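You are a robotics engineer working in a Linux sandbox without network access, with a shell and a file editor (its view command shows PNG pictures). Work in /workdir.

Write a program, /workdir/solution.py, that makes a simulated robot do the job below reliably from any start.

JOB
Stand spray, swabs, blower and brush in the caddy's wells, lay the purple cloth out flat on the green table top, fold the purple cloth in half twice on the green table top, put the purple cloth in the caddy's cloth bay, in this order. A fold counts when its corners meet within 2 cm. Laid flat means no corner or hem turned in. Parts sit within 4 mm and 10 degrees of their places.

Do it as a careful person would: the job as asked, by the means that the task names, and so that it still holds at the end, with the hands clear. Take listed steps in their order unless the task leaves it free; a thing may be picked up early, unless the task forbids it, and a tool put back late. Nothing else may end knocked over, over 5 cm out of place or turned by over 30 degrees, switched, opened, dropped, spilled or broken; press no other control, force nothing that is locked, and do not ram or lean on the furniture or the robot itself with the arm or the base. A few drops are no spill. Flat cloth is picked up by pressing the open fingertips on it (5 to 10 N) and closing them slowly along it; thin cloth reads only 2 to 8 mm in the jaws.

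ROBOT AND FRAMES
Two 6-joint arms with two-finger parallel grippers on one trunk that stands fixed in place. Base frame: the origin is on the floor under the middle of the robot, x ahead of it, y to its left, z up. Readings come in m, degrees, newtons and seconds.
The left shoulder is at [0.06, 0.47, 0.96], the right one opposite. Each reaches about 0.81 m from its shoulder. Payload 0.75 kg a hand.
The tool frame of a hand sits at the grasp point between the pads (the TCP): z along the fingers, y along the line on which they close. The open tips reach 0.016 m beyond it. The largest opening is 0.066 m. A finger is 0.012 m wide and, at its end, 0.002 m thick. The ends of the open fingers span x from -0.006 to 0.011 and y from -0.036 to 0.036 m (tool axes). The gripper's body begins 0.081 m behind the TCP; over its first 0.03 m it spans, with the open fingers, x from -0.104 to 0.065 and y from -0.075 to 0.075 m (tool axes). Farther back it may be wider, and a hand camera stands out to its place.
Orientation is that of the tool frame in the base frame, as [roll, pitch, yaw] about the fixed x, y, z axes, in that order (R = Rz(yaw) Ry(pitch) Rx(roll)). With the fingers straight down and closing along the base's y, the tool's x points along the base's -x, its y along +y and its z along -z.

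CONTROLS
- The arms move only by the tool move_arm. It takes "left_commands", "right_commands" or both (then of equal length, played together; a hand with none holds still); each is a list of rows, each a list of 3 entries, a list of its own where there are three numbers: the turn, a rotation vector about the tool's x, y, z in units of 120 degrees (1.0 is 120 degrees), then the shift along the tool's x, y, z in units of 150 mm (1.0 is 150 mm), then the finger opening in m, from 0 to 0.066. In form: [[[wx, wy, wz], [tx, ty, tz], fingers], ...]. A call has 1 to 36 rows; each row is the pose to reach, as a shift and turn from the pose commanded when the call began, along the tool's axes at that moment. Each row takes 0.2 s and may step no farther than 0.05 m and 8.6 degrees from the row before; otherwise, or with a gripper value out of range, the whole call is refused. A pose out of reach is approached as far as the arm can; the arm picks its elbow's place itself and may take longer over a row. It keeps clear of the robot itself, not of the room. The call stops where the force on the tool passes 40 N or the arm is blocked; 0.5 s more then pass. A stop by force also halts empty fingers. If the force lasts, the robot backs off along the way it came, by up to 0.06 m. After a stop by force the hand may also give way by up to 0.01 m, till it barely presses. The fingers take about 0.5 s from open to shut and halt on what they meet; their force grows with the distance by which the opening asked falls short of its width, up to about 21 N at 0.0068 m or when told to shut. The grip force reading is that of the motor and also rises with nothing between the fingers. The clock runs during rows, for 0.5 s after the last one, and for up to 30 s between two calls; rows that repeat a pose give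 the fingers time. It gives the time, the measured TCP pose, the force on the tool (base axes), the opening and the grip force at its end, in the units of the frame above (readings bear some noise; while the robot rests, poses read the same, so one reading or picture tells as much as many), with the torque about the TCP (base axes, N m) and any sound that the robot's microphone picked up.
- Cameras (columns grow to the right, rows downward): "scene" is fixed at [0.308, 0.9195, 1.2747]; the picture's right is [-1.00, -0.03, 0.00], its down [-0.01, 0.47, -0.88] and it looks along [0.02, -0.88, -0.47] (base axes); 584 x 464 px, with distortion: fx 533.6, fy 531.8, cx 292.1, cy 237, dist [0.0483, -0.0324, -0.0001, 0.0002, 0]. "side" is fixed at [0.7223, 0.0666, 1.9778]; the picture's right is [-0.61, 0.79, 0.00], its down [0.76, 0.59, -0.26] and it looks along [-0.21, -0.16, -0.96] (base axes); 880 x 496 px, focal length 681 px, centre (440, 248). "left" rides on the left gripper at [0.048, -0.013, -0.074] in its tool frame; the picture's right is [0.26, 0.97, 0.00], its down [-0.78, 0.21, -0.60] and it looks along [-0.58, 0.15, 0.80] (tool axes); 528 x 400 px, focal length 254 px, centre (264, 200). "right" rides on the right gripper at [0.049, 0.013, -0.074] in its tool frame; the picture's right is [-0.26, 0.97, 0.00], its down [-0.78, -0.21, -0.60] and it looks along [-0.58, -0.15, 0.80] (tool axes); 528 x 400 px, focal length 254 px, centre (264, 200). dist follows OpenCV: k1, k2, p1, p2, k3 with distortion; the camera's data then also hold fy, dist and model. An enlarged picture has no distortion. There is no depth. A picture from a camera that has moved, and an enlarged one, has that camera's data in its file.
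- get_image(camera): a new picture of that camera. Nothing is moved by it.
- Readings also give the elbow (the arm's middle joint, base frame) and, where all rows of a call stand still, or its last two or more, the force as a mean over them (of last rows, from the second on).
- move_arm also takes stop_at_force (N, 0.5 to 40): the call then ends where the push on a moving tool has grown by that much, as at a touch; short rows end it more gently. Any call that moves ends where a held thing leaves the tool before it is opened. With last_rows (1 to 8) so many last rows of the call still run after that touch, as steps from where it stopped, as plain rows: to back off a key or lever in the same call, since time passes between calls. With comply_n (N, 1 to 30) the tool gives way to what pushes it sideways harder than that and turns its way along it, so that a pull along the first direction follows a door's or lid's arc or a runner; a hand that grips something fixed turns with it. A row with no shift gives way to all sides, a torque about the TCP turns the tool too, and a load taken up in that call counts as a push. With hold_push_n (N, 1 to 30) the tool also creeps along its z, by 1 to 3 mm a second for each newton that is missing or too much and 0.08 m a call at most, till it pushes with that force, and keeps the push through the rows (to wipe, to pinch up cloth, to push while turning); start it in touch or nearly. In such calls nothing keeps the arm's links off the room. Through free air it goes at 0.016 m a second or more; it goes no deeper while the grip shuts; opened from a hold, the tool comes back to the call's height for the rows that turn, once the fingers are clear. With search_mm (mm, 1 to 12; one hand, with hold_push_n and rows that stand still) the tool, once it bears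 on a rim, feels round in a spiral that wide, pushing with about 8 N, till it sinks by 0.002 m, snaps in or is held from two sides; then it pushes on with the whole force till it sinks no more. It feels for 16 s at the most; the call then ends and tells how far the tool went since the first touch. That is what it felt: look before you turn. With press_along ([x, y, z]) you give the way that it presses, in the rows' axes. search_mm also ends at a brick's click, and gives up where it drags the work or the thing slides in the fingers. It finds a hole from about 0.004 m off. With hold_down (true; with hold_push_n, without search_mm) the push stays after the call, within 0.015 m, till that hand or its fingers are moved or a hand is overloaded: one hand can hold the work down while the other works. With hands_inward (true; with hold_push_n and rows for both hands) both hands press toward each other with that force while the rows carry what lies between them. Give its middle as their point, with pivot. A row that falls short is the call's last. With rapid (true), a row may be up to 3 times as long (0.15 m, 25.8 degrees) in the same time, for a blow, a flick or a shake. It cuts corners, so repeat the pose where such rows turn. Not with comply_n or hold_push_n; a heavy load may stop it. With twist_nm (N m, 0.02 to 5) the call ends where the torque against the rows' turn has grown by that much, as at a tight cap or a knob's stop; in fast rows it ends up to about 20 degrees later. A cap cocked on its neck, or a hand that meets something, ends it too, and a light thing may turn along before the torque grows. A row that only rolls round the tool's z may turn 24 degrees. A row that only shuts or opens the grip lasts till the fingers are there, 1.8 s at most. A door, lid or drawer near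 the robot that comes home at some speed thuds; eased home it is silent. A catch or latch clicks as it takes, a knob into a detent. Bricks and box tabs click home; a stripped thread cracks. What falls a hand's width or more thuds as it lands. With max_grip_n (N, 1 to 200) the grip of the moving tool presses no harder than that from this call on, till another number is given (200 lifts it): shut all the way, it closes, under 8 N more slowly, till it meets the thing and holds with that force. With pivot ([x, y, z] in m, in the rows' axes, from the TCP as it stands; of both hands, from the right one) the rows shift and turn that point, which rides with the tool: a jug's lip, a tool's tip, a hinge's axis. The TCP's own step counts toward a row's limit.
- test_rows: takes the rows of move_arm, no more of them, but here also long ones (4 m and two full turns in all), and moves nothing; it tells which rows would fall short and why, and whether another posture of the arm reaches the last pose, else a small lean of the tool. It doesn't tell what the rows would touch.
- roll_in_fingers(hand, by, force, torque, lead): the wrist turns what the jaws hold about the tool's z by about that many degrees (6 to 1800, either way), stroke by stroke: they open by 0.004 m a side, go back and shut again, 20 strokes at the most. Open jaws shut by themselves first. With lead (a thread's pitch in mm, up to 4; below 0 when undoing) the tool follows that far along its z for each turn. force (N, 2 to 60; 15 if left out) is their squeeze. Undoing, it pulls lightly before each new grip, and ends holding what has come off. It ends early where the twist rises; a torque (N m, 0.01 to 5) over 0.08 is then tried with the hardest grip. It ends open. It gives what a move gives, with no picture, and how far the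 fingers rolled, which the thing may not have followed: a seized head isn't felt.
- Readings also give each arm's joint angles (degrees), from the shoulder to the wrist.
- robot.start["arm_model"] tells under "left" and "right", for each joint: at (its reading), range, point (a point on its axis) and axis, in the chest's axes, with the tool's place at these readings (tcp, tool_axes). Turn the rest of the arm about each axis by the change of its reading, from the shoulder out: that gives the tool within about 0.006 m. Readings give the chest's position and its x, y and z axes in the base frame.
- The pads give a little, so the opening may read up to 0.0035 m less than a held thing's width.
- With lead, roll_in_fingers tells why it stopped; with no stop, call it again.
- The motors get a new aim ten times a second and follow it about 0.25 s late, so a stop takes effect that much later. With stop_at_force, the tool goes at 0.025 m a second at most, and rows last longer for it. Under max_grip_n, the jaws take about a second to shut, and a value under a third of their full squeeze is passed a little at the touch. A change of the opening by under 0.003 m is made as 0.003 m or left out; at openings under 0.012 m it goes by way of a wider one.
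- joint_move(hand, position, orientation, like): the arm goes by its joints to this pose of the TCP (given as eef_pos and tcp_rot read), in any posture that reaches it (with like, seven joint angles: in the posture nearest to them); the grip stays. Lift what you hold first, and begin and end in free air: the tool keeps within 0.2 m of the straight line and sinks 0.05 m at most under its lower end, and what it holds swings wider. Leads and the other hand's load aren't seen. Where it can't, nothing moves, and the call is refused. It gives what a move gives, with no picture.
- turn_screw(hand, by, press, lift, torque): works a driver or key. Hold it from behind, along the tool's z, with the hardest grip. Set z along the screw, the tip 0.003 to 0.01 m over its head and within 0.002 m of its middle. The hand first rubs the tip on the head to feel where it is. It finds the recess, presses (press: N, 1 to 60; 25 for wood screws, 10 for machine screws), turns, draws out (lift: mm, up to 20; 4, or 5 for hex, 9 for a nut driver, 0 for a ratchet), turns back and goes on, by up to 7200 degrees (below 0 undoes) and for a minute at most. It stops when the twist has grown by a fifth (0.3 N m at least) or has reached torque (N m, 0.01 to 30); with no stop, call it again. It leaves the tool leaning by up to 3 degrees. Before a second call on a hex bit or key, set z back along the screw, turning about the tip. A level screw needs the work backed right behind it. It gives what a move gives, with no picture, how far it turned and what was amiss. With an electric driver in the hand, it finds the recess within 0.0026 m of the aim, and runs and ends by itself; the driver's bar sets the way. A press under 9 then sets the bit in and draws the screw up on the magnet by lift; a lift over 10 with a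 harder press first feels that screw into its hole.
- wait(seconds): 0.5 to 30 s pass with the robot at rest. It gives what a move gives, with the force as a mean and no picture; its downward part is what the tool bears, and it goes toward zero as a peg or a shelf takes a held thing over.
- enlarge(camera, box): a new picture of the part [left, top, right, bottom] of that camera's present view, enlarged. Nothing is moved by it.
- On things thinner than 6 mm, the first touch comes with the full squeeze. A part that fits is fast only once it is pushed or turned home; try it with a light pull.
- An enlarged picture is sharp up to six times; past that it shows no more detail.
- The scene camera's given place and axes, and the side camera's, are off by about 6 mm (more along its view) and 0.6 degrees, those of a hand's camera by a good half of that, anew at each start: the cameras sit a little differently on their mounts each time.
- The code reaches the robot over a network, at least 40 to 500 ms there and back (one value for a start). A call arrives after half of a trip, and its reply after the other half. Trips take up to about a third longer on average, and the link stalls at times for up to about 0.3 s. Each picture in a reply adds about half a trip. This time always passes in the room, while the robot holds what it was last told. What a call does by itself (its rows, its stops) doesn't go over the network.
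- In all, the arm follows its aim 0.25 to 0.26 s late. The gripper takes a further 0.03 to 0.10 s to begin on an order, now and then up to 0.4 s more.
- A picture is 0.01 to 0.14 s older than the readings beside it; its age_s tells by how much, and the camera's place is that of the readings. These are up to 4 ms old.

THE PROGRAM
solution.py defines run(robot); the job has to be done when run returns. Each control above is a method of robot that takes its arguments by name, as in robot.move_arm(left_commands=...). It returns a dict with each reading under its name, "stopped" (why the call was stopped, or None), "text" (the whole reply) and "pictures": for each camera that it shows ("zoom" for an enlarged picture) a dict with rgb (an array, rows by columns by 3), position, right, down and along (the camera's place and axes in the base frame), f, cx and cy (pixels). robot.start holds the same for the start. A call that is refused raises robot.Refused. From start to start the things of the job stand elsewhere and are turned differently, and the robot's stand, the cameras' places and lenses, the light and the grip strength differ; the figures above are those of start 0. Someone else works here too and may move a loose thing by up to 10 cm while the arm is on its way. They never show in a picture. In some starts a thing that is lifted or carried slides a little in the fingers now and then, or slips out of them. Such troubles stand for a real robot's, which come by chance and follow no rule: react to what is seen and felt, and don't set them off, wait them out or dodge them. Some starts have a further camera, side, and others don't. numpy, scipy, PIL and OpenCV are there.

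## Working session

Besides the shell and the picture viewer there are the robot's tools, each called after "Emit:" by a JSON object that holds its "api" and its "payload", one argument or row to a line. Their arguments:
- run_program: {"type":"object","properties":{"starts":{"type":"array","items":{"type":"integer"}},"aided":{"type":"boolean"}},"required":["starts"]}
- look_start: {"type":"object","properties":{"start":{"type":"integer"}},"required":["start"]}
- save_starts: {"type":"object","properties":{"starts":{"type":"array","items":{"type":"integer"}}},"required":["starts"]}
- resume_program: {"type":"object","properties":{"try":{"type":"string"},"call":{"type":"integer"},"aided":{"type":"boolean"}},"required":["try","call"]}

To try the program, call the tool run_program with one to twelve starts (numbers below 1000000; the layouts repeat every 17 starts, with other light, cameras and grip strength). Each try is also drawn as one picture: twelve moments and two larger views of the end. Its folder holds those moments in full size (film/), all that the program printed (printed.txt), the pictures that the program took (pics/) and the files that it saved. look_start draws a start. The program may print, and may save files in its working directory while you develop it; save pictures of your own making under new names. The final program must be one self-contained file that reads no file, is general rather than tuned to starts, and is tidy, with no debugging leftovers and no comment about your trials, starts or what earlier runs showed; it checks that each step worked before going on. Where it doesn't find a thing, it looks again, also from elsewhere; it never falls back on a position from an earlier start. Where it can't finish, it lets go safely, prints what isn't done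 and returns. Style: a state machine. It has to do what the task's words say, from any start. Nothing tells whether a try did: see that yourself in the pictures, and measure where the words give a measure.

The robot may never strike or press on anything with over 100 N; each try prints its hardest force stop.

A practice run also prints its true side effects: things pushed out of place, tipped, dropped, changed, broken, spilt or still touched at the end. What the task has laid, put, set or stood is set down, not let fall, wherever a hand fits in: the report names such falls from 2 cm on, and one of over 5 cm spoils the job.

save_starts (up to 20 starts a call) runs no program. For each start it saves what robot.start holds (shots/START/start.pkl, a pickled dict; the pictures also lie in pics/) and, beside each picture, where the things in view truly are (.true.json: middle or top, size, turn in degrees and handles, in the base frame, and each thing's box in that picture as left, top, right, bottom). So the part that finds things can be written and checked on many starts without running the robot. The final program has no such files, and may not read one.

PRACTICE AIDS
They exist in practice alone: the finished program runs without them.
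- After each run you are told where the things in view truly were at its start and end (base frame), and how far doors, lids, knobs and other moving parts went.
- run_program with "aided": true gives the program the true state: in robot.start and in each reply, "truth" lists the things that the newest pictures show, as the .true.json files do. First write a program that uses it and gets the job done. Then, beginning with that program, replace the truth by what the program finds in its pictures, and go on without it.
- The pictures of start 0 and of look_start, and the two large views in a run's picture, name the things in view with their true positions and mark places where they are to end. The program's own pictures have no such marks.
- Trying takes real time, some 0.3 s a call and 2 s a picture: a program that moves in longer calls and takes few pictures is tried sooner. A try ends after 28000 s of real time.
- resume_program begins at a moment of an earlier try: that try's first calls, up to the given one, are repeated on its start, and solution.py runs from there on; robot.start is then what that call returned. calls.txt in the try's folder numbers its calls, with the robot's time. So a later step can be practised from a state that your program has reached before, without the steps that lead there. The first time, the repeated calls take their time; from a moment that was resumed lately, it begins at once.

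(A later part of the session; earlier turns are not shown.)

View /workdir/dev/m.png

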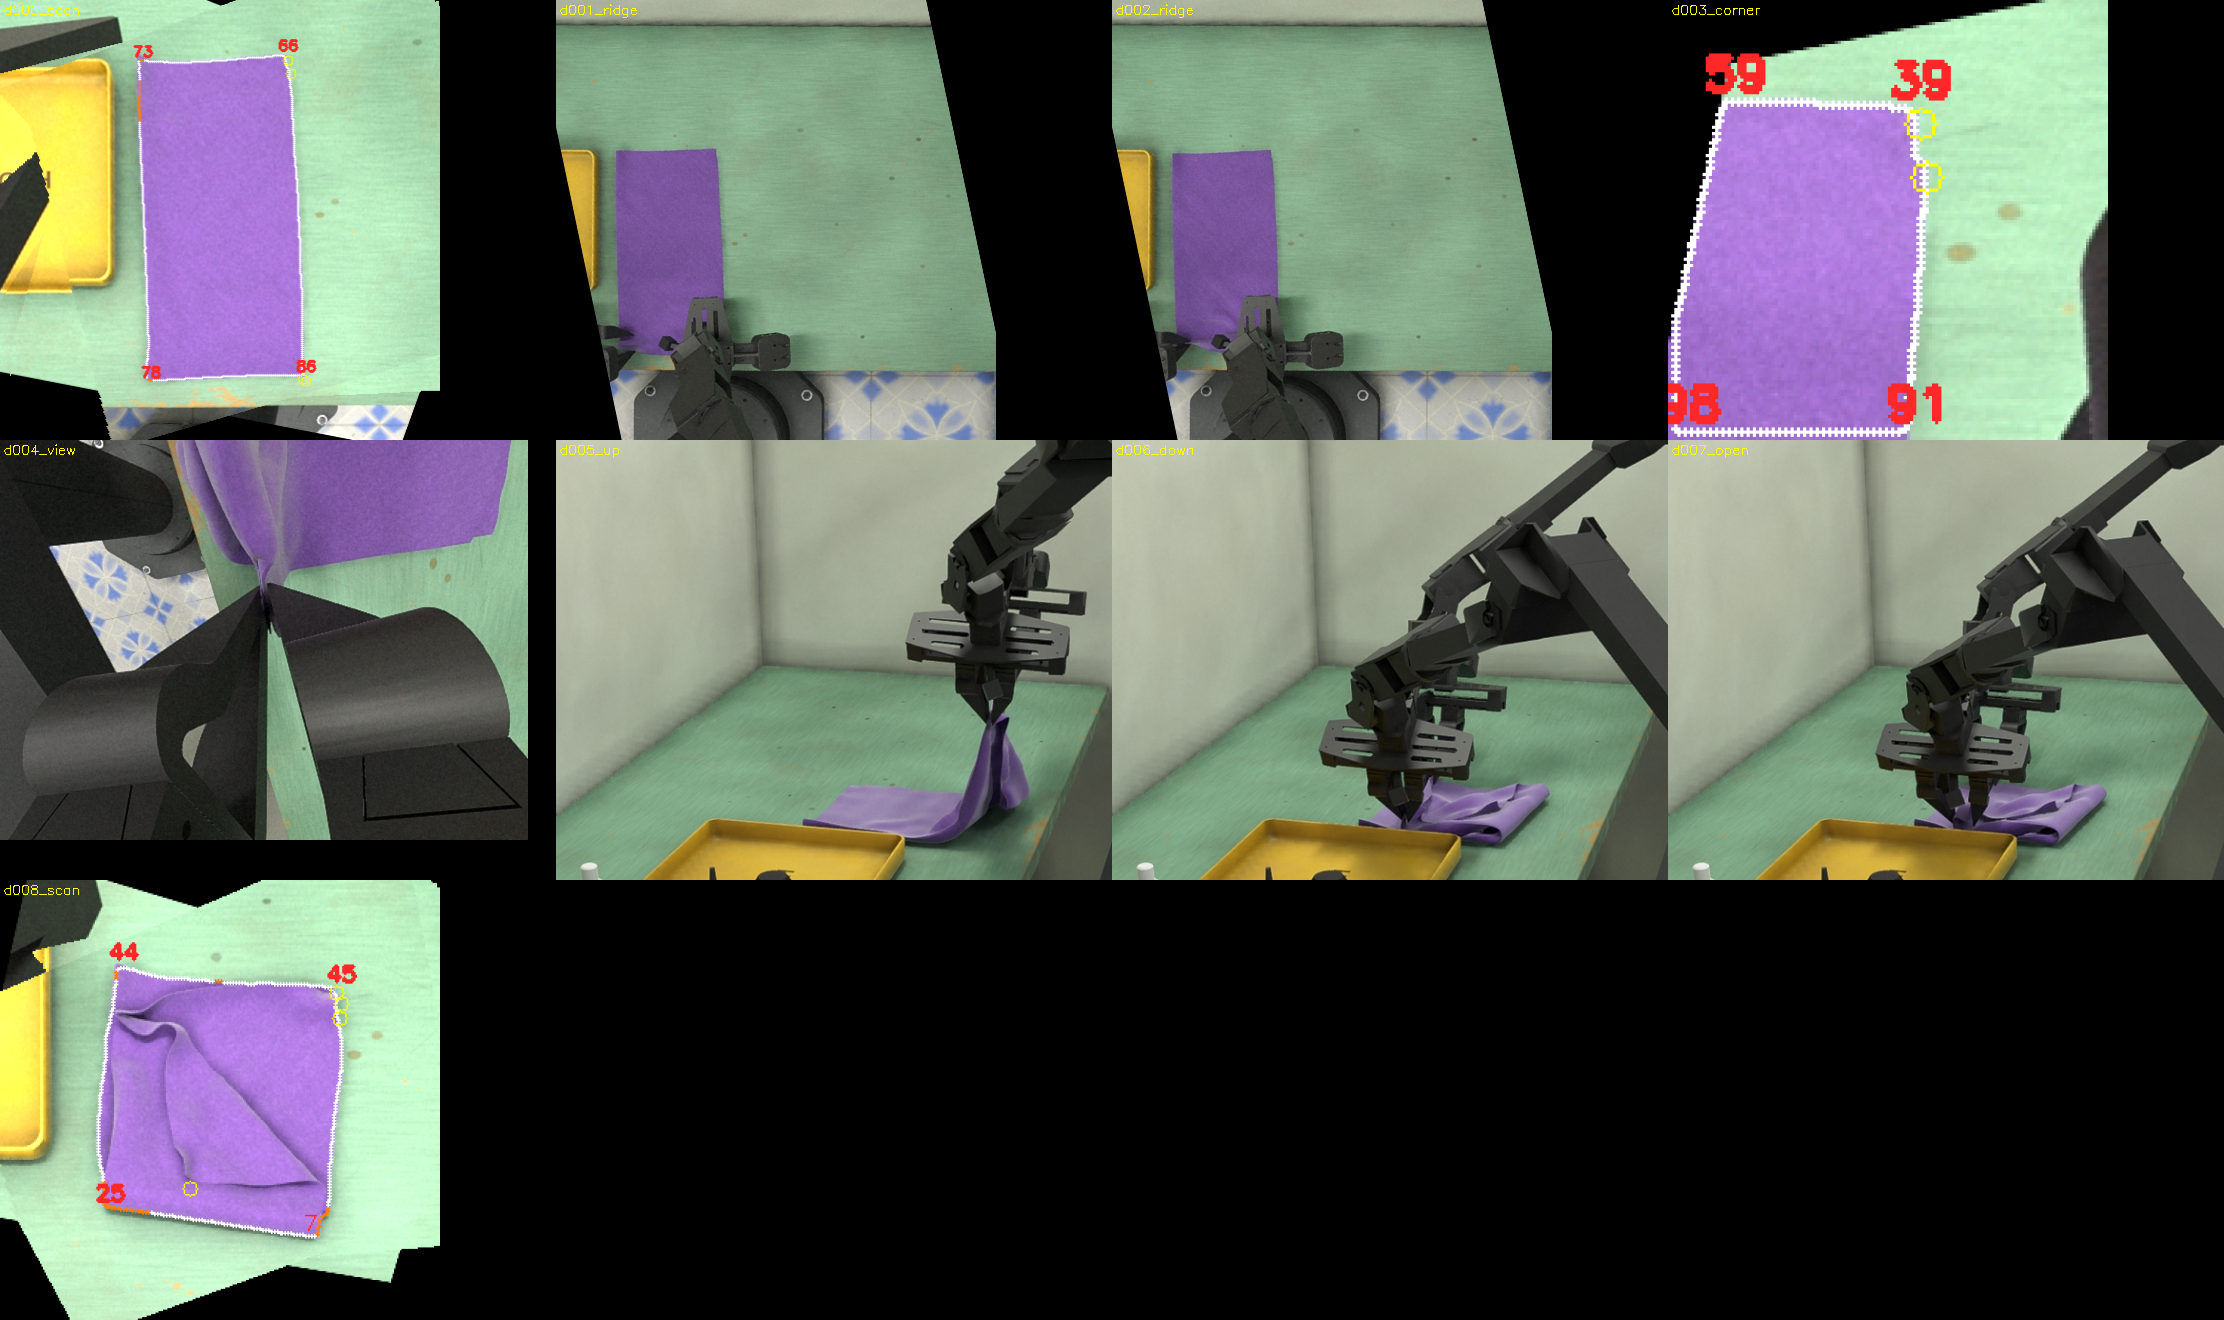

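```bash
cd /workdir && wc -l src/*.py && cat src/f_cloth.py
```

```text
   432 src/a_core.py
   226 src/b_caddy.py
   276 src/b_things.py
   185 src/c_survey.py
   360 src/d_stock.py
   128 src/dev.py
   242 src/e_clothsight.py
   343 src/f_cloth.py
   209 src/g_spread.py
   186 src/h_fold.py
   157 src/z_job.py
  2744 total
# ------------------------------------------------------------------ handling the cloth

PUSH, STRIDE, NARROW = 8, 0.007, 0.015


class ClothHands:
    """What the hands can do with cloth: look at it, pinch, drag, smooth and carry it."""

    GAP = 0.04      # the opening with which cloth is pinched
    LEANS = (0, 10, -10, 20, -20, 30, -30, 37, 43)
    WAYS = np.array([unit(at(direction(a), z)) for a in range(0, 360, 15) for z in (-0.7, 0.0, 0.7)])

    def __init__(self, site):
        self.site, self.rig, self.arms = site, site.rig, site.arms
        self.middle = None      # where the cloth was last

    # ---- looking

    def overhead(self, hand, target, aside, height):
        """A pose from which the hand's camera looks down on the target between the open fingers."""
        arm = self.arms[hand]
        line = arm.mount.R @ unit([0, 0.2, 1])
        for h in np.arange(height, 0.2, -0.04):
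            eye = at(target + aside * h, TABLE_Z + h)
            for yaw in (150, 120, 90, -90, -120, -150, 0):
                R = hand_axes(arm.bearing(eye) + yaw)
                R = swing(R @ line, at(target, TABLE_Z) - eye) @ R
                pose = Pose(eye - R @ arm.mount.p, R)
                if self.site.allows(hand, pose):
                    return pose
        return None

    def locate(self, hand):
        """A rough footprint from one picture: from over the cloth's last place, else from anywhere."""
        table = self.site.table
        centre = (table.low + table.high) / 2
        places = [centre + (0, dy) for dy in (-0.14, -0.32, 0.05, 0.25)]
        for place in places if self.middle is None else [self.middle] + places:
            for _ in range(3):
                pose = self.overhead(hand, place, np.array([-0.35, 0.0]), 0.5)
                if pose is None:
                    break
                self.site.travel(hand, pose, opening=OPEN)
                rough = Footprint([self.site.look(hand)], place, 0.42, cell=0.003)
                if not rough.found:
                    break
                if norm(rough.middle - place) < 0.07:
                    return rough
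                place = rough.middle
        raise Trouble("the cloth is not to be seen")

    def scan(self, flat=False, hand="right", z=CLOTH_Z):
        """The cloth's footprint, from three sides."""
        self.site.use(hand)
        rough = self.locate(hand)
        rim = rough.outline[::20] + 0.025 * rough.normals[::20]
        rim = np.c_[rim, np.full(len(rim), CLOTH_Z)]
        reach = np.linalg.norm(rim[:, :2] - rough.middle, axis=1).max()
        views = [self.site.look(hand, rim)]
        for side in (300, 60):
            pose = self.overhead(hand, rough.middle, 0.27 * direction(side) - (0.06, 0), np.clip(2.2 * reach, 0.36, 0.5))
            if pose:
                self.site.travel(hand, pose)
                views.append(self.site.look(hand, rim))
        cloth = Footprint(views, rough.middle, reach + 0.02, z=z)
        if not cloth.found:
            raise Trouble("the cloth is not to be seen")
        if flat or cloth.area > 0.6 * CLOTH_SIDE ** 2:
            cloth = Footprint(cloth.registered_views(), rough.middle, reach + 0.02, z=z)
        DEV.scanned(self.site, cloth, views)  # DEV
        self.middle = cloth.middle
        return cloth

    # ---- poses

    def clear(self, pose, opening):
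        """Whether the hand keeps off the caddy and the things, and its body off the table."""
        skin = hand_skin(opening)
        points, body = pose.point(skin), skin[:, 2] < -0.05
        solids = [self.site.caddy, *self.site.things.values()]
        return (points[body, 2].min() > TABLE_Z + 0.012 and all(solid.gap(points[body]) > 0.008 for solid in solids)
                and all(solid.gap(points) > 0.003 for solid in solids))

    def apart(self, *poses):
        """Whether the two hands, in these poses, keep off each other and off each other's forearm."""
        skins = [pose.point(hand_skin(self.GAP)) for pose in poses]
        if ((skins[1] @ self.WAYS.T).min(0) - (skins[0] @ self.WAYS.T).max(0)).max() < 0.012:
            return False
        for arm, pose, skin in zip(self.arms.values(), poses, skins[::-1]):
            q = arm.solve(pose)
            joints = arm.chain(arm.q if q is None else q)[1]
            if np.linalg.norm(np.linspace(joints[2], joints[4], 12)[:, None] - skin, axis=2).min() < 0.06:
                return False
        return True

    def can_press(self, hand, places, axes, gap=GAP):
        """Whether both fingertips can be pressed on the table at all of these places."""
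        poses = [tip_pose(at(place, TABLE_Z + 0.005), axes) for place in places]
        return all(self.site.table.inset(pose.tip + np.outer((-gap, gap), axes[:, 1]) / 2).min() > 0.008
                   and self.clear(pose, gap)
                   and self.site.allows(hand, pose.shifted(-0.013 * UP), pose.shifted(0.04 * UP), opening=gap, margin=1.5)
                   for pose in poses)

    def levels(self, hand, places, yaw, gap=GAP):
        """The axes of this yaw with which the hand can press on the places, the steepest first."""
        return (R for R in (hand_axes(yaw, lean) for lean in self.LEANS) if self.can_press(hand, places, R, gap))

    def level(self, hand, places, *yaws, gap=GAP):
        """The first of the `levels` for any of these yaws, or None."""
        return next((R for yaw in yaws for R in self.levels(hand, places, yaw, gap)), None)

    def level_like(self, hand, places, axes, gap=GAP):
        """The axes nearest to the given ones with which the hand can press on the places, or None."""
        yaw = lean_and_yaw(axes)[1]
        options = [hand_axes(yaw + by, lean) for by in (-24, -12, 0, 12, 24) for lean in self.LEANS]
        options.sort(key=lambda R: norm(R[:, 2] - axes[:, 2]) ** 2 + 3 * norm(R[:, 1] - axes[:, 1]) ** 2)
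        return next((R for R in options if self.can_press(hand, places, R, gap)), None)

    def aloft(self, hand, tip, axes):
        """The pose with the shut fingers at a point, leaning from these axes and raised no more than is needed."""
        arm = self.arms[hand]
        way = at(direction(arm.bearing(tip) - 90), 0)
        leaning = [turn(np.radians(lean) * way) @ axes for lean in sorted(range(-32, 81, 4), key=abs)]
        leaning = [R for R in leaning if R[2, 2] < -0.15]
        poses = (tip_pose(tip + by * UP, R) for by in np.arange(0, 0.06, 0.006) for R in leaning)
        pose = next((pose for pose in poses if arm.spans(pose) and self.clear(pose, 0.0)
                     and self.site.allows(hand, pose, opening=0.0, margin=1.5)), None)
        return pose or arm.drawn_in(tip_pose(tip + max(TABLE_Z + 0.12 - tip[2], 0) * UP, leaning[-1]))

    def both_aloft(self, tips, axes):
        way = at(direction(heading(tips[1] - tips[0]) - 90), 0)
        for tilt in np.radians(np.arange(0, 41, 5)):
            poses = [self.aloft(hand, tip, turn(side * tilt * way) @ R)
                     for hand, tip, R, side in zip(HANDS, tips, axes, (1, -1))]
            if self.apart(*poses):
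                break
        return poses

    def pinches(self, hand, corner, yaw, leeway=90):
        """Ways to pinch a corner with about this yaw or its opposite, the best first: (cost, pose on the table)."""
        options = []
        for d in range(-180, 180, 15):
            x, y = direction(yaw + d), direction(yaw + d + 90)
            place = corner.tip + sum(hem * (0.005 + (self.GAP / 2 + 0.002) * abs(y @ hem) + 0.006 * abs(x @ hem))
                                     for hem in corner.hems)
            wrist = wrap(yaw + d - self.arms[hand].bearing(place))
            if abs(wrap(d, 180)) <= leeway:
                options.append(((wrap(d, 180) / 25) ** 2 + (wrist / 120) ** 2, yaw + d, place))
        for cost, way, place in sorted(options, key=lambda option: option[0]):
            for R in self.levels(hand, [place], way):
                yield cost + (1 - R[2, 2] ** 2) * 2, tip_pose(at(place, TABLE_Z), R)

    # ---- one hand

    def giving(self, hand):
        """The way in which the arm gives when the table pushes its fingers up. Pressed against it, they do not slide."""
        reach = self.arms[hand].pose.tip - self.arms[hand].shoulder
        return unit(UP + at(unit(reach[:2]), 0) * min(1.25 * -reach[2] / norm(reach[:2]), 0.6))

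    def bear(self, hand, rows, push):
        along = -self.giving(hand) @ self.arms[hand].aim.R
        return self.rig.send({hand: rows}, hold_push_n=push, press_along=along.tolist())

    def pressing(self, hand, rows, push):
        """Plays rows of (level shift, opening) while the fingertips press on the table."""
        start = self.arms[hand].aim
        for _ in range(4):
            start = Pose(at(start.p, self.arms[hand].aim.p[2]), start.R)
            stopped = self.bear(hand, [(start.shifted(at(shift, 0)), opening) for shift, opening in rows], push)
            if not stopped:
                return
            # Cloth that shifts under the fingertips can end the call as a lost load would.
            row = re.search(r"row (\d+).*left the tool", stopped)
            if row is None:
                break
            rows = rows[min(int(row[1]), len(rows)) - 1:]
        raise Trouble(f"the {hand} hand was stopped on the cloth ({stopped})")

    def touch(self, hand, pose, opening, push, within=0.004):
        """Comes down on a pose on the table, anew if it would miss it along the jaws, and presses."""
        arm = self.arms[hand]
        self.site.travel(hand, pose.shifted(0.05 * UP), opening=opening, height=TABLE_Z + 0.1)
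        low = pose.shifted((0.003 + 0.008 * norm(pose.R[:2, 2])) * UP + 0.004 * self.giving(hand))
        arm.aim = arm.read
        self.site.move(hand, low, step=0.02)
        for _ in range(3):
            miss = low.tip - arm.pose.tip
            DEV.show("      miss", hand, (miss * 1e3).round(1), "%.3f" % (arm.pose.R[2, 1] - pose.R[2, 1])) if within < .003 else 0  # DEV
            if abs(miss @ pose.R[:, 1]) < within and norm(miss) < 0.005:
                break
            aimed = self.rig.aimed(hand)
            again = tip_pose(aimed.tip + miss, low.R @ arm.pose.R.T @ aimed.R)
            self.site.move(hand, arm.drawn_in(again.shifted(0.035 * UP)), again, step=0.02)
        self.pressing(hand, [((0, 0), opening)] * 6, push)

    def even_out(self, hand, slope, push):
        """Rocks the pressing hand until the line of its fingertips has this slope, so that both bear alike."""
        arm = self.arms[hand]
        for _ in range(4):
            jaw = arm.pose.R[:, 1]
            if abs(jaw[2] - slope) < 0.004:
                break
            rocked = tip_pose(arm.aim.tip, turn((slope - jaw[2]) * unit(np.cross(jaw, UP))) @ arm.aim.R)
            self.bear(hand, [(rocked, arm.opening)] * 2, push)

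    def rise(self, by, *hands):
        ways = {}
        for hand in hands:
            arm = self.arms[hand]
            relieved = self.rig.aimed(hand).shifted((0.02 if arm.pressed else 0.0) * self.giving(hand))
            ways[hand] = [arm.drawn_in(relieved), arm.drawn_in(relieved.shifted(by * UP))]
        self.rig.follow(ways, 0.025)
        for arm in map(self.arms.get, hands):
            arm.aim = arm.read

    def hover(self, *hands):
        """Raises pressing hands until their fingertips are just clear of the cloth."""
        starts = {hand: self.arms[hand].pose.tip for hand in hands}
        for by in [0.012] + [0.004] * 8:
            low = [hand for hand in hands if self.arms[hand].pose.tip[2] < starts[hand][2] + 0.0015]
            if not low:
                break
            self.rig.follow({hand: [self.rig.aimed(hand).shifted(by * self.giving(hand))] for hand in low})
            DEV.show("      hover", *[((self.arms[hand].pose.tip - starts[hand]) * 1e3).round(1) for hand in hands])  # DEV

    def holds(self, hand):
        return self.arms[hand].opening == 0 and self.arms[hand].width > 0.0012

    def pinch(self, hand, pose, inward, gap=GAP, push=8):
        """Pinches up the cloth at a pose on the table; if that fails, a little farther in."""
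        for deeper in (0.0, 0.004, 0.012):
            self.touch(hand, pose.shifted(at(deeper * inward, 0)), gap, push)
            self.pressing(hand, [((0, 0), opening) for opening in np.linspace(gap, 0, round(gap / 0.013) + 1)[1:]], push)
            self.rise(0.02, hand)
            DEV.show("   pinch", hand, pose.tip[:2].round(3), "yaw %.0f lean %.0f" % (lean_and_yaw(pose.R)[1], np.degrees(norm(lean_and_yaw(pose.R)[0]))), self.arms[hand].width)  # DEV
            if self.holds(hand):
                return
        raise Trouble(f"the {hand} hand got no hold of the cloth")

    def unpinch(self, hand, still=(0, 0), gap=GAP):
        """Lets go while pressing, which spreads the pleat again. The jaw toward `still` stays in place."""
        jaw = self.arms[hand].pose.R[:2, 1]
        away = -jaw * np.clip(2 * jaw @ still, -1, 1)
        self.pressing(hand, [((0, 0), 0.0)] * 6, 6)
        self.pressing(hand, [(away * w / 2, w) for w in np.minimum(np.arange(0.014, gap + 0.02, 0.01), gap + 0.004)], 6)
        self.rise(0.05, hand)

    def release(self, *hands):
        """Opens the fingers just a little, so that they push no cloth aside, and raises them."""
        self.rig.set_fingers(dict.fromkeys(hands, 0.02), rows=2)
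        self.rise(0.08, *hands)

    def pressable(self, places, yaws, gap):
        """A hand that can press on these places, and its axes; the right one if it can."""
        for hand in HANDS[::-1]:
            ordered = sorted(yaws, key=lambda yaw: abs(wrap(yaw - self.arms[hand].bearing(places[0]))))
            R = self.level(hand, places, *ordered, gap=gap)
            if R is not None:
                return hand, R
        return None

    def slide(self, hand, by):
        """Slides the cloth on which the hand presses, and lifts the hand."""
        arm = self.arms[hand]
        goal = arm.pose.tip[:2] + by
        for _ in range(2):
            rest = goal - arm.pose.tip[:2]
            count = min(int(norm(rest) / 0.012) + 1, 36)
            if norm(rest) > 0.004:
                self.pressing(hand, [(rest * (i + 1) / count, arm.opening) for i in range(count)], 3)
        self.rise(0.04, hand)

    def drag(self, start, by):
        """Presses on a spot of the cloth and slides it over the table, as far as one hand gets."""
        for share in (1, 0.7, 0.4):
            found = self.pressable([start, start + share * by], range(0, 360, 30), self.GAP)
            if found:
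                self.site.use(found[0])
                self.touch(found[0], tip_pose(at(start, TABLE_Z), found[1]), self.GAP, 3)
                self.slide(found[0], share * by)
                self.middle = self.middle + share * by
                return
        raise Trouble("no hand gets to that part of the cloth")

    def smooth(self, place, outward):
        """One fingertip pins the cloth at a place while the other sweeps outward just over it. Returns whether it could."""
        for way in heading(outward) + np.array([0, 20, -20, 40, -40]):
            out = direction(way)
            found = self.pressable([place + OPEN / 2 * out], (way + 90, way - 90), OPEN)
            if found and self.can_press(found[0], [place], found[1], 0.0):
                hand, R = found[0], turn(np.radians(3) * np.cross(at(out, 0), UP)) @ found[1]
                self.site.use(hand)
                self.touch(hand, tip_pose(at(place, TABLE_Z), R), 0.0, 4)
                self.pressing(hand, [(out * w / 2, w) for w in np.r_[np.linspace(0, OPEN, 9)[1:], OPEN]], 4)
                self.rise(0.04, hand)
                return True
        return False

    # ---- both hands

    def together(self, pairs, step=0.03, **options):
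        """Takes both hands, with the cloth, through pairs of poses."""
        stopped = self.rig.follow({hand: [pair[i] for pair in pairs] for i, hand in enumerate(HANDS)}, step, **options)
        if stopped or not all(map(self.holds, HANDS)):
            raise Trouble(f"the cloth was not carried to the end ({stopped or 'it slipped out'})")

    def make_way(self):
        """Takes the right hand to where it waits for the left one to take hold."""
        tip = at((self.site.table.low[0] + 0.13, self.site.caddy.pose.p[1] - 0.55), TABLE_Z + 0.25)
        self.site.travel("right", self.aloft("right", tip, hand_axes(0)))

    def pinch_ridge(self, poses, gap, within=0.002):
        """Both hands pinch at once, which raises a straight ridge between them."""
        self.make_way()
        for hand, pose in zip(HANDS, poses):
            self.touch(hand, pose, gap, PUSH, within)
            self.even_out(hand, pose.R[2, 1], PUSH)
        DEV.show("   ridge", *[(((a.pose.tip - p.tip) * 1e3).round(1), "yaw %.0f lean %.0f slope %.3f" % (lean_and_yaw(p.R)[1], np.degrees(norm(lean_and_yaw(p.R)[0])), a.pose.R[2, 1]), a.force) for a, p in zip(self.arms.values(), poses)])  # DEV
        self.rig.set_fingers(dict.fromkeys(HANDS, NARROW), rows=round((gap - NARROW) / STRIDE))
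        DEV.snap("ridge")  # DEV
        self.hover(*HANDS)
        DEV.show("        ", *[(((a.pose.tip - p.tip) * 1e3).round(1), a.width, a.force) for a, p in zip(self.arms.values(), poses)])  # DEV
        self.rig.set_fingers(dict.fromkeys(HANDS, 0.0), rows=2)
        DEV.show("        ", *[(((a.pose.tip - p.tip) * 1e3).round(1), a.width, a.force) for a, p in zip(self.arms.values(), poses)]); DEV.snap("ridge")  # DEV
        self.rise(0.02, *HANDS)
        if not all(map(self.holds, HANDS)):
            raise Trouble("a hand got no hold of the cloth")

    def span(self):
        return norm(self.arms["left"].pose.tip - self.arms["right"].pose.tip)

    def stretch(self):
        """Draws the right hand away from the left until the cloth between them is taut. Returns their distance."""
        arm = self.arms["right"]
        for _ in range(7):
            was, away = self.span(), unit(arm.pose.tip - self.arms["left"].pose.tip)
            self.rig.send({"right": [(arm.aim, 0.0)] * 14}, hold_push_n=2, press_along=(away @ arm.aim.R).tolist())
            if self.span() < was + 0.02:
                break
        DEV.show("   stretch %.3f %.3f" % (was, self.span()))  # DEV
        for arm in self.arms.values():
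            arm.aim = arm.read
        return self.span()
```

```bash
cd /workdir && cat src/h_fold.py
```

```text
# ------------------------------------------------------------------ folding the cloth

class Folder:
    """Folds the cloth: lifts it by its middle line, so that the halves hang alike, and draws it onto the table."""

    BITE = 0.036        # how far within an edge the inner fingertip starts
    INSET = 0.018       # how far from its ends an edge is taken
    AROUND = 0.046      # the opening with which an edge is taken
    HIGH = 0.17         # how high the hands hold a hanging half
    DESCENT = ((0.18, 0.16), (0.15, 0.125), (0.1, 0.08), (0.04, 0.035), (0.0, 0.014))   # way left, and height

    def __init__(self, spreader):
        self.spreader, self.hands, self.site, self.arms = spreader, spreader.hands, spreader.site, spreader.arms

    # ---- where to take hold

    def grips(self, places, gap, turning=0, tilt=0):
        """For each hand a pose on the table, with the jaws across the line between the places; or None."""
        line, choices = heading(places[1] - places[0]), []
        for hand, place in zip(HANDS, places):
            wrists = {yaw: wrap(yaw - self.arms[hand].bearing(place)) for yaw in (line, line + 180)}
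            options = [((wrist / 300) ** 2 + (lean / 60) ** 2, turn(at(np.radians(tilt) * direction(line), 0)) @ hand_axes(yaw, lean))
                       for yaw, wrist in wrists.items() if max(abs(wrist), abs(wrist + turning)) < 145
                       for lean in self.hands.LEANS]
            choices.append([(cost, tip_pose(at(place, TABLE_Z), R)) for cost, R in options
                            if self.hands.can_press(hand, [place], R, gap)])
            if not choices[-1]:
                return None
        return self.best_pair(choices)

    def best_pair(self, choices):
        """Of each hand's choices of (cost, pose), the cheapest two that keep the hands apart; or None."""
        pairs = sorted(itertools.product(*choices), key=lambda pair: pair[0][0] + pair[1][0])
        return next(((a, b) for (_, a), (_, b) in pairs
                     if self.hands.apart(a, b) and self.hands.apart(a, b.shifted(0.04 * UP))), None)

    @staticmethod
    def across(sheet, side, insets):
        """Two places on the line from the middle of a side to the middle of the opposite one."""
        a, b = sheet.on_side(side), sheet.on_side(side + 2)
        return np.array([a + insets[0] * unit(b - a), b + insets[1] * unit(a - b)])

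    def first_grips(self, sheet, shift=0):
        for side in sheet.side_facing(direction(100)), sheet.side_facing(direction(190)):
            places = self.across(sheet, side, (0.016, 0.016)) + shift
            poses = self.grips(places, self.hands.GAP, wrap(-heading(places[1] - places[0])))
            if poses:
                return poses
        return None

    def around(self, hand, point, inward, layers):
        """Poses with one fingertip on the table beyond a point of an edge, and the other on the layers."""
        place = point + (self.BITE - self.AROUND / 2) * inward
        tilt = turn(0.001 * layers / self.AROUND * np.cross(at(inward, 0), UP))
        for yaw, lean in itertools.product(heading(inward) + np.array([90, -90]), self.hands.LEANS):
            R, wrist = tilt @ hand_axes(yaw, lean), wrap(yaw - self.arms[hand].bearing(place))
            if abs(wrist) < 145 and self.hands.can_press(hand, [place], R, self.AROUND):
                yield (wrist / 300) ** 2 + (lean / 60) ** 2, tip_pose(at(place, TABLE_Z), R)

    def edge_grips(self, sheet, shift=0):
        """For each hand a pose around the near edge of the folded cloth, by its corners; or None."""
        side = sheet.side_facing(direction(180))
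        a, b = self.across_edge(sheet, side) + shift
        layers = 2 if sheet.sides.max() > 0.75 * CLOTH_SIDE else 4
        return self.best_pair([list(self.around(hand, point, direction(heading(b - a) + 90), layers))
                               for hand, point in zip(HANDS, (a, b))])

    def across_edge(self, sheet, side):
        share = self.INSET / sheet.sides[side]
        return np.array([sheet.on_side(side, share), sheet.on_side(side, 1 - share)])

    def slide_for(self, sheet, grips):
        """The slide that brings the grips within reach; it takes the cloth over the table's edge only if it must."""
        spreader = self.spreader
        for overhang, gap in itertools.product((-0.01, 0.01, 0.025, 0.045), (0.026, 0.016, 0.04)):
            x = max(spreader.edge - overhang, Site.STAND_X + 0.03) - sheet.outline[:, 0].min()
            beside = sheet.outline[:, 0] + x > self.site.caddy.pose.p[0] - Caddy.HALF[0] - 0.015
            by = np.array([x, spreader.wall - gap - sheet.outline[beside, 1].max()])
            if all(grips(sheet, by + slack) for slack in ((0, 0), (0.004, -0.004), (0, 0.003))):
                return by
        raise Trouble("the hands cannot both get to the cloth")

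    def within_reach(self, sheet, grips):
        """The poses in which to take hold, after sliding the cloth nearer if need be."""
        for _ in range(3):
            poses = grips(sheet)
            if poses:
                return sheet, poses
            by = self.slide_for(sheet, grips)
            ahead = min(0.4 * ((sheet.outline - sheet.middle) @ unit(by)).max(), 0.06)
            self.hands.drag(sheet.middle + ahead * unit(by), by)
            sheet = sheet.moved_onto(self.hands.scan(flat=True), by, self.spreader.edge)
            DEV.show("   nearer", by, "misfit %.4f" % sheet.misfit)  # DEV
            if sheet.misfit > 0.008:
                break
        raise Trouble("the cloth could not be slid within reach")

    # ---- drawing it down

    def carry(self, marks, most=45):
        """Takes what both hands hold through marks of (the left hand's place, the heading of their line, height)."""
        a, b = (self.arms[hand].pose.tip[:2] for hand in HANDS)
        axes, span = [steeper(self.arms[hand].pose.R, most) for hand in HANDS], norm(b - a) + 0.004
        marks = [(a, heading(b - a), 0.08), (a, heading(b - a), self.HIGH)] + marks
        way = [self.hands.both_aloft([at(place + aside * direction(line), TABLE_Z + height) for aside in (0, span)],
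                                     [spin(line - heading(b - a)) @ R for R in axes]) for place, line, height in marks]
        DEV.way(self, way)  # DEV
        self.hands.together(way[:2])
        DEV.snap("up", "scene"); DEV.show("   widths", [a.width for a in self.arms.values()])  # DEV
        self.hands.together(way[2:3], rest=8)
        self.hands.together(way[3:])
        DEV.snap("down")  # DEV
        self.hands.release(*HANDS)

    def over_edge(self, y):
        """Marks that let the folded cloth hang before the table and start to draw it over the near edge."""
        edge, brink = self.spreader.edge, self.spreader.brink
        if brink < edge:
            way = ((brink, self.HIGH), (brink, 0.07), (edge + 0.02, 0.05), (edge + 0.07, 0.045))
        else:
            way = ((brink, self.HIGH), (brink, 0.15), (brink + 0.03, 0.11), (brink + 0.075, 0.07))
        return [(np.array([x, y]), -90, height) for x, height in way]

    # ---- the steps

    def fold_once(self, sheet):
        """Leaves a strip that runs away from the robot, its closed edge toward the caddy."""
        hands = self.hands
        hands.pinch_ridge(self.within_reach(sheet, self.first_grips)[1], hands.GAP, within=0.001)
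        a, b = (self.arms[hand].pose.tip[:2] for hand in HANDS)
        goal = np.array([max(self.spreader.edge, Site.STAND_X + 0.07) + 0.03, self.spreader.lane])
        start, line = goal - (0, self.DESCENT[0][0]), heading(b - a)
        self.carry([(a + share * (start - a), line * (1 - share), self.HIGH) for share in (0.25, 0.5, 0.75, 1)]
                   + [(goal - (0, left), 0, height) for left, height in self.DESCENT], most=10)
        hands.middle = goal + (0.14, -0.06)

    def far_corner(self, guess, along):
        """The strip's open corner, as the right hand sees it from over the strip."""
        cloth = Footprint([self.site.look("right")], guess - 0.01 * along, 0.07)
        DEV.foot("corner", cloth, self.site); DEV.save("view", cloth.views[0].rgb)  # DEV
        if not cloth.found:
            return guess
        (a, p), (b, q) = (Sheet.hem(cloth, heading(along) - aside) for aside in (0, 90))
        return np.linalg.solve([a, b], [p, q])

    def fold_again(self, sheet):
        """Lifts the strip's near end, draws the far end within reach and lays the one on the other."""
        hands = self.hands
        sheet, poses = self.within_reach(sheet, self.edge_grips)
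        side = sheet.side_facing(direction(180))
        start, along = sheet.on_side(side + 1, 0), unit(sheet.on_side(side + 2) - sheet.on_side(side))
        half = sheet.sides[(side + 1) % 4] / 2
        hands.pinch_ridge(poses, self.AROUND)
        aside = [pose.tip[:2] - start - (self.BITE - self.AROUND / 2) * along for pose in poses]
        axes, radius = [arm.pose.R for arm in self.arms.values()], half - self.BITE

        def over(corner, ahead, height):
            return hands.both_aloft([at(corner + offset + ahead * along, TABLE_Z + height) for offset in aside], axes)

        way = [over(start, 0.015, 0.05), over(start, -0.01, 0.11), over(start, -0.03, radius), over(start, 0.02, radius)]
        DEV.way(self, way)  # DEV
        hands.together(way)
        goal = self.far_corner(start + (half + 0.02) * along, along)
        DEV.snap("up", "scene"); DEV.show("   corner", goal, goal - start, [a.width for a in self.arms.values()])  # DEV
        arc = [over(goal, radius * share - half, radius * rise) for share, rise in ((0.4, 0.8), (0.7, 0.52), (0.9, 0.25))]
        end = over(goal, -self.BITE, 0.012)
        DEV.way(self, arc + [end])  # DEV
        hands.together(arc[:2])
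        for arm in self.arms.values():
            arm.aim = arm.read
        hands.together([arc[2], end])
        DEV.snap("down", "scene"); DEV.show("   placed", *[((a.pose.tip - p.tip) * 1e3).round(1) for a, p in zip(self.arms.values(), end)])  # DEV
        self.site.rig.set_fingers(dict.fromkeys(HANDS, 0.02), rows=2)
        DEV.snap("open", "scene")  # DEV
        self.site.rig.follow({hand: poses for hand, *poses in zip(HANDS, over(goal, -0.01, 0.03), over(goal, -0.01, 0.09))}, 0.02)
        hands.middle = goal - half / 2 * along + np.mean(aside, 0)

    def stow(self, sheet):
        """Takes the folded cloth by its closed edge and draws it over the caddy's rim into the bay."""
        hands = self.hands
        hands.pinch_ridge(self.within_reach(sheet, self.edge_grips)[1], self.AROUND)
        caddy, aside = self.site.caddy, Caddy.BAY[1] + hands.span() / 2
        way = [(caddy.pose.point([x, aside, 0])[:2], np.degrees(caddy.place[2]) - 90, height)
               for x, height in ((-0.095, 0.06), (-0.02, 0.05), (0.025, 0.035), (0.044, 0.024))]
        self.carry(self.over_edge(way[0][0][1])[:-1] + way, most=10)
        hands.middle = caddy.pose.point([*Caddy.BAY, 0])[:2]
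```

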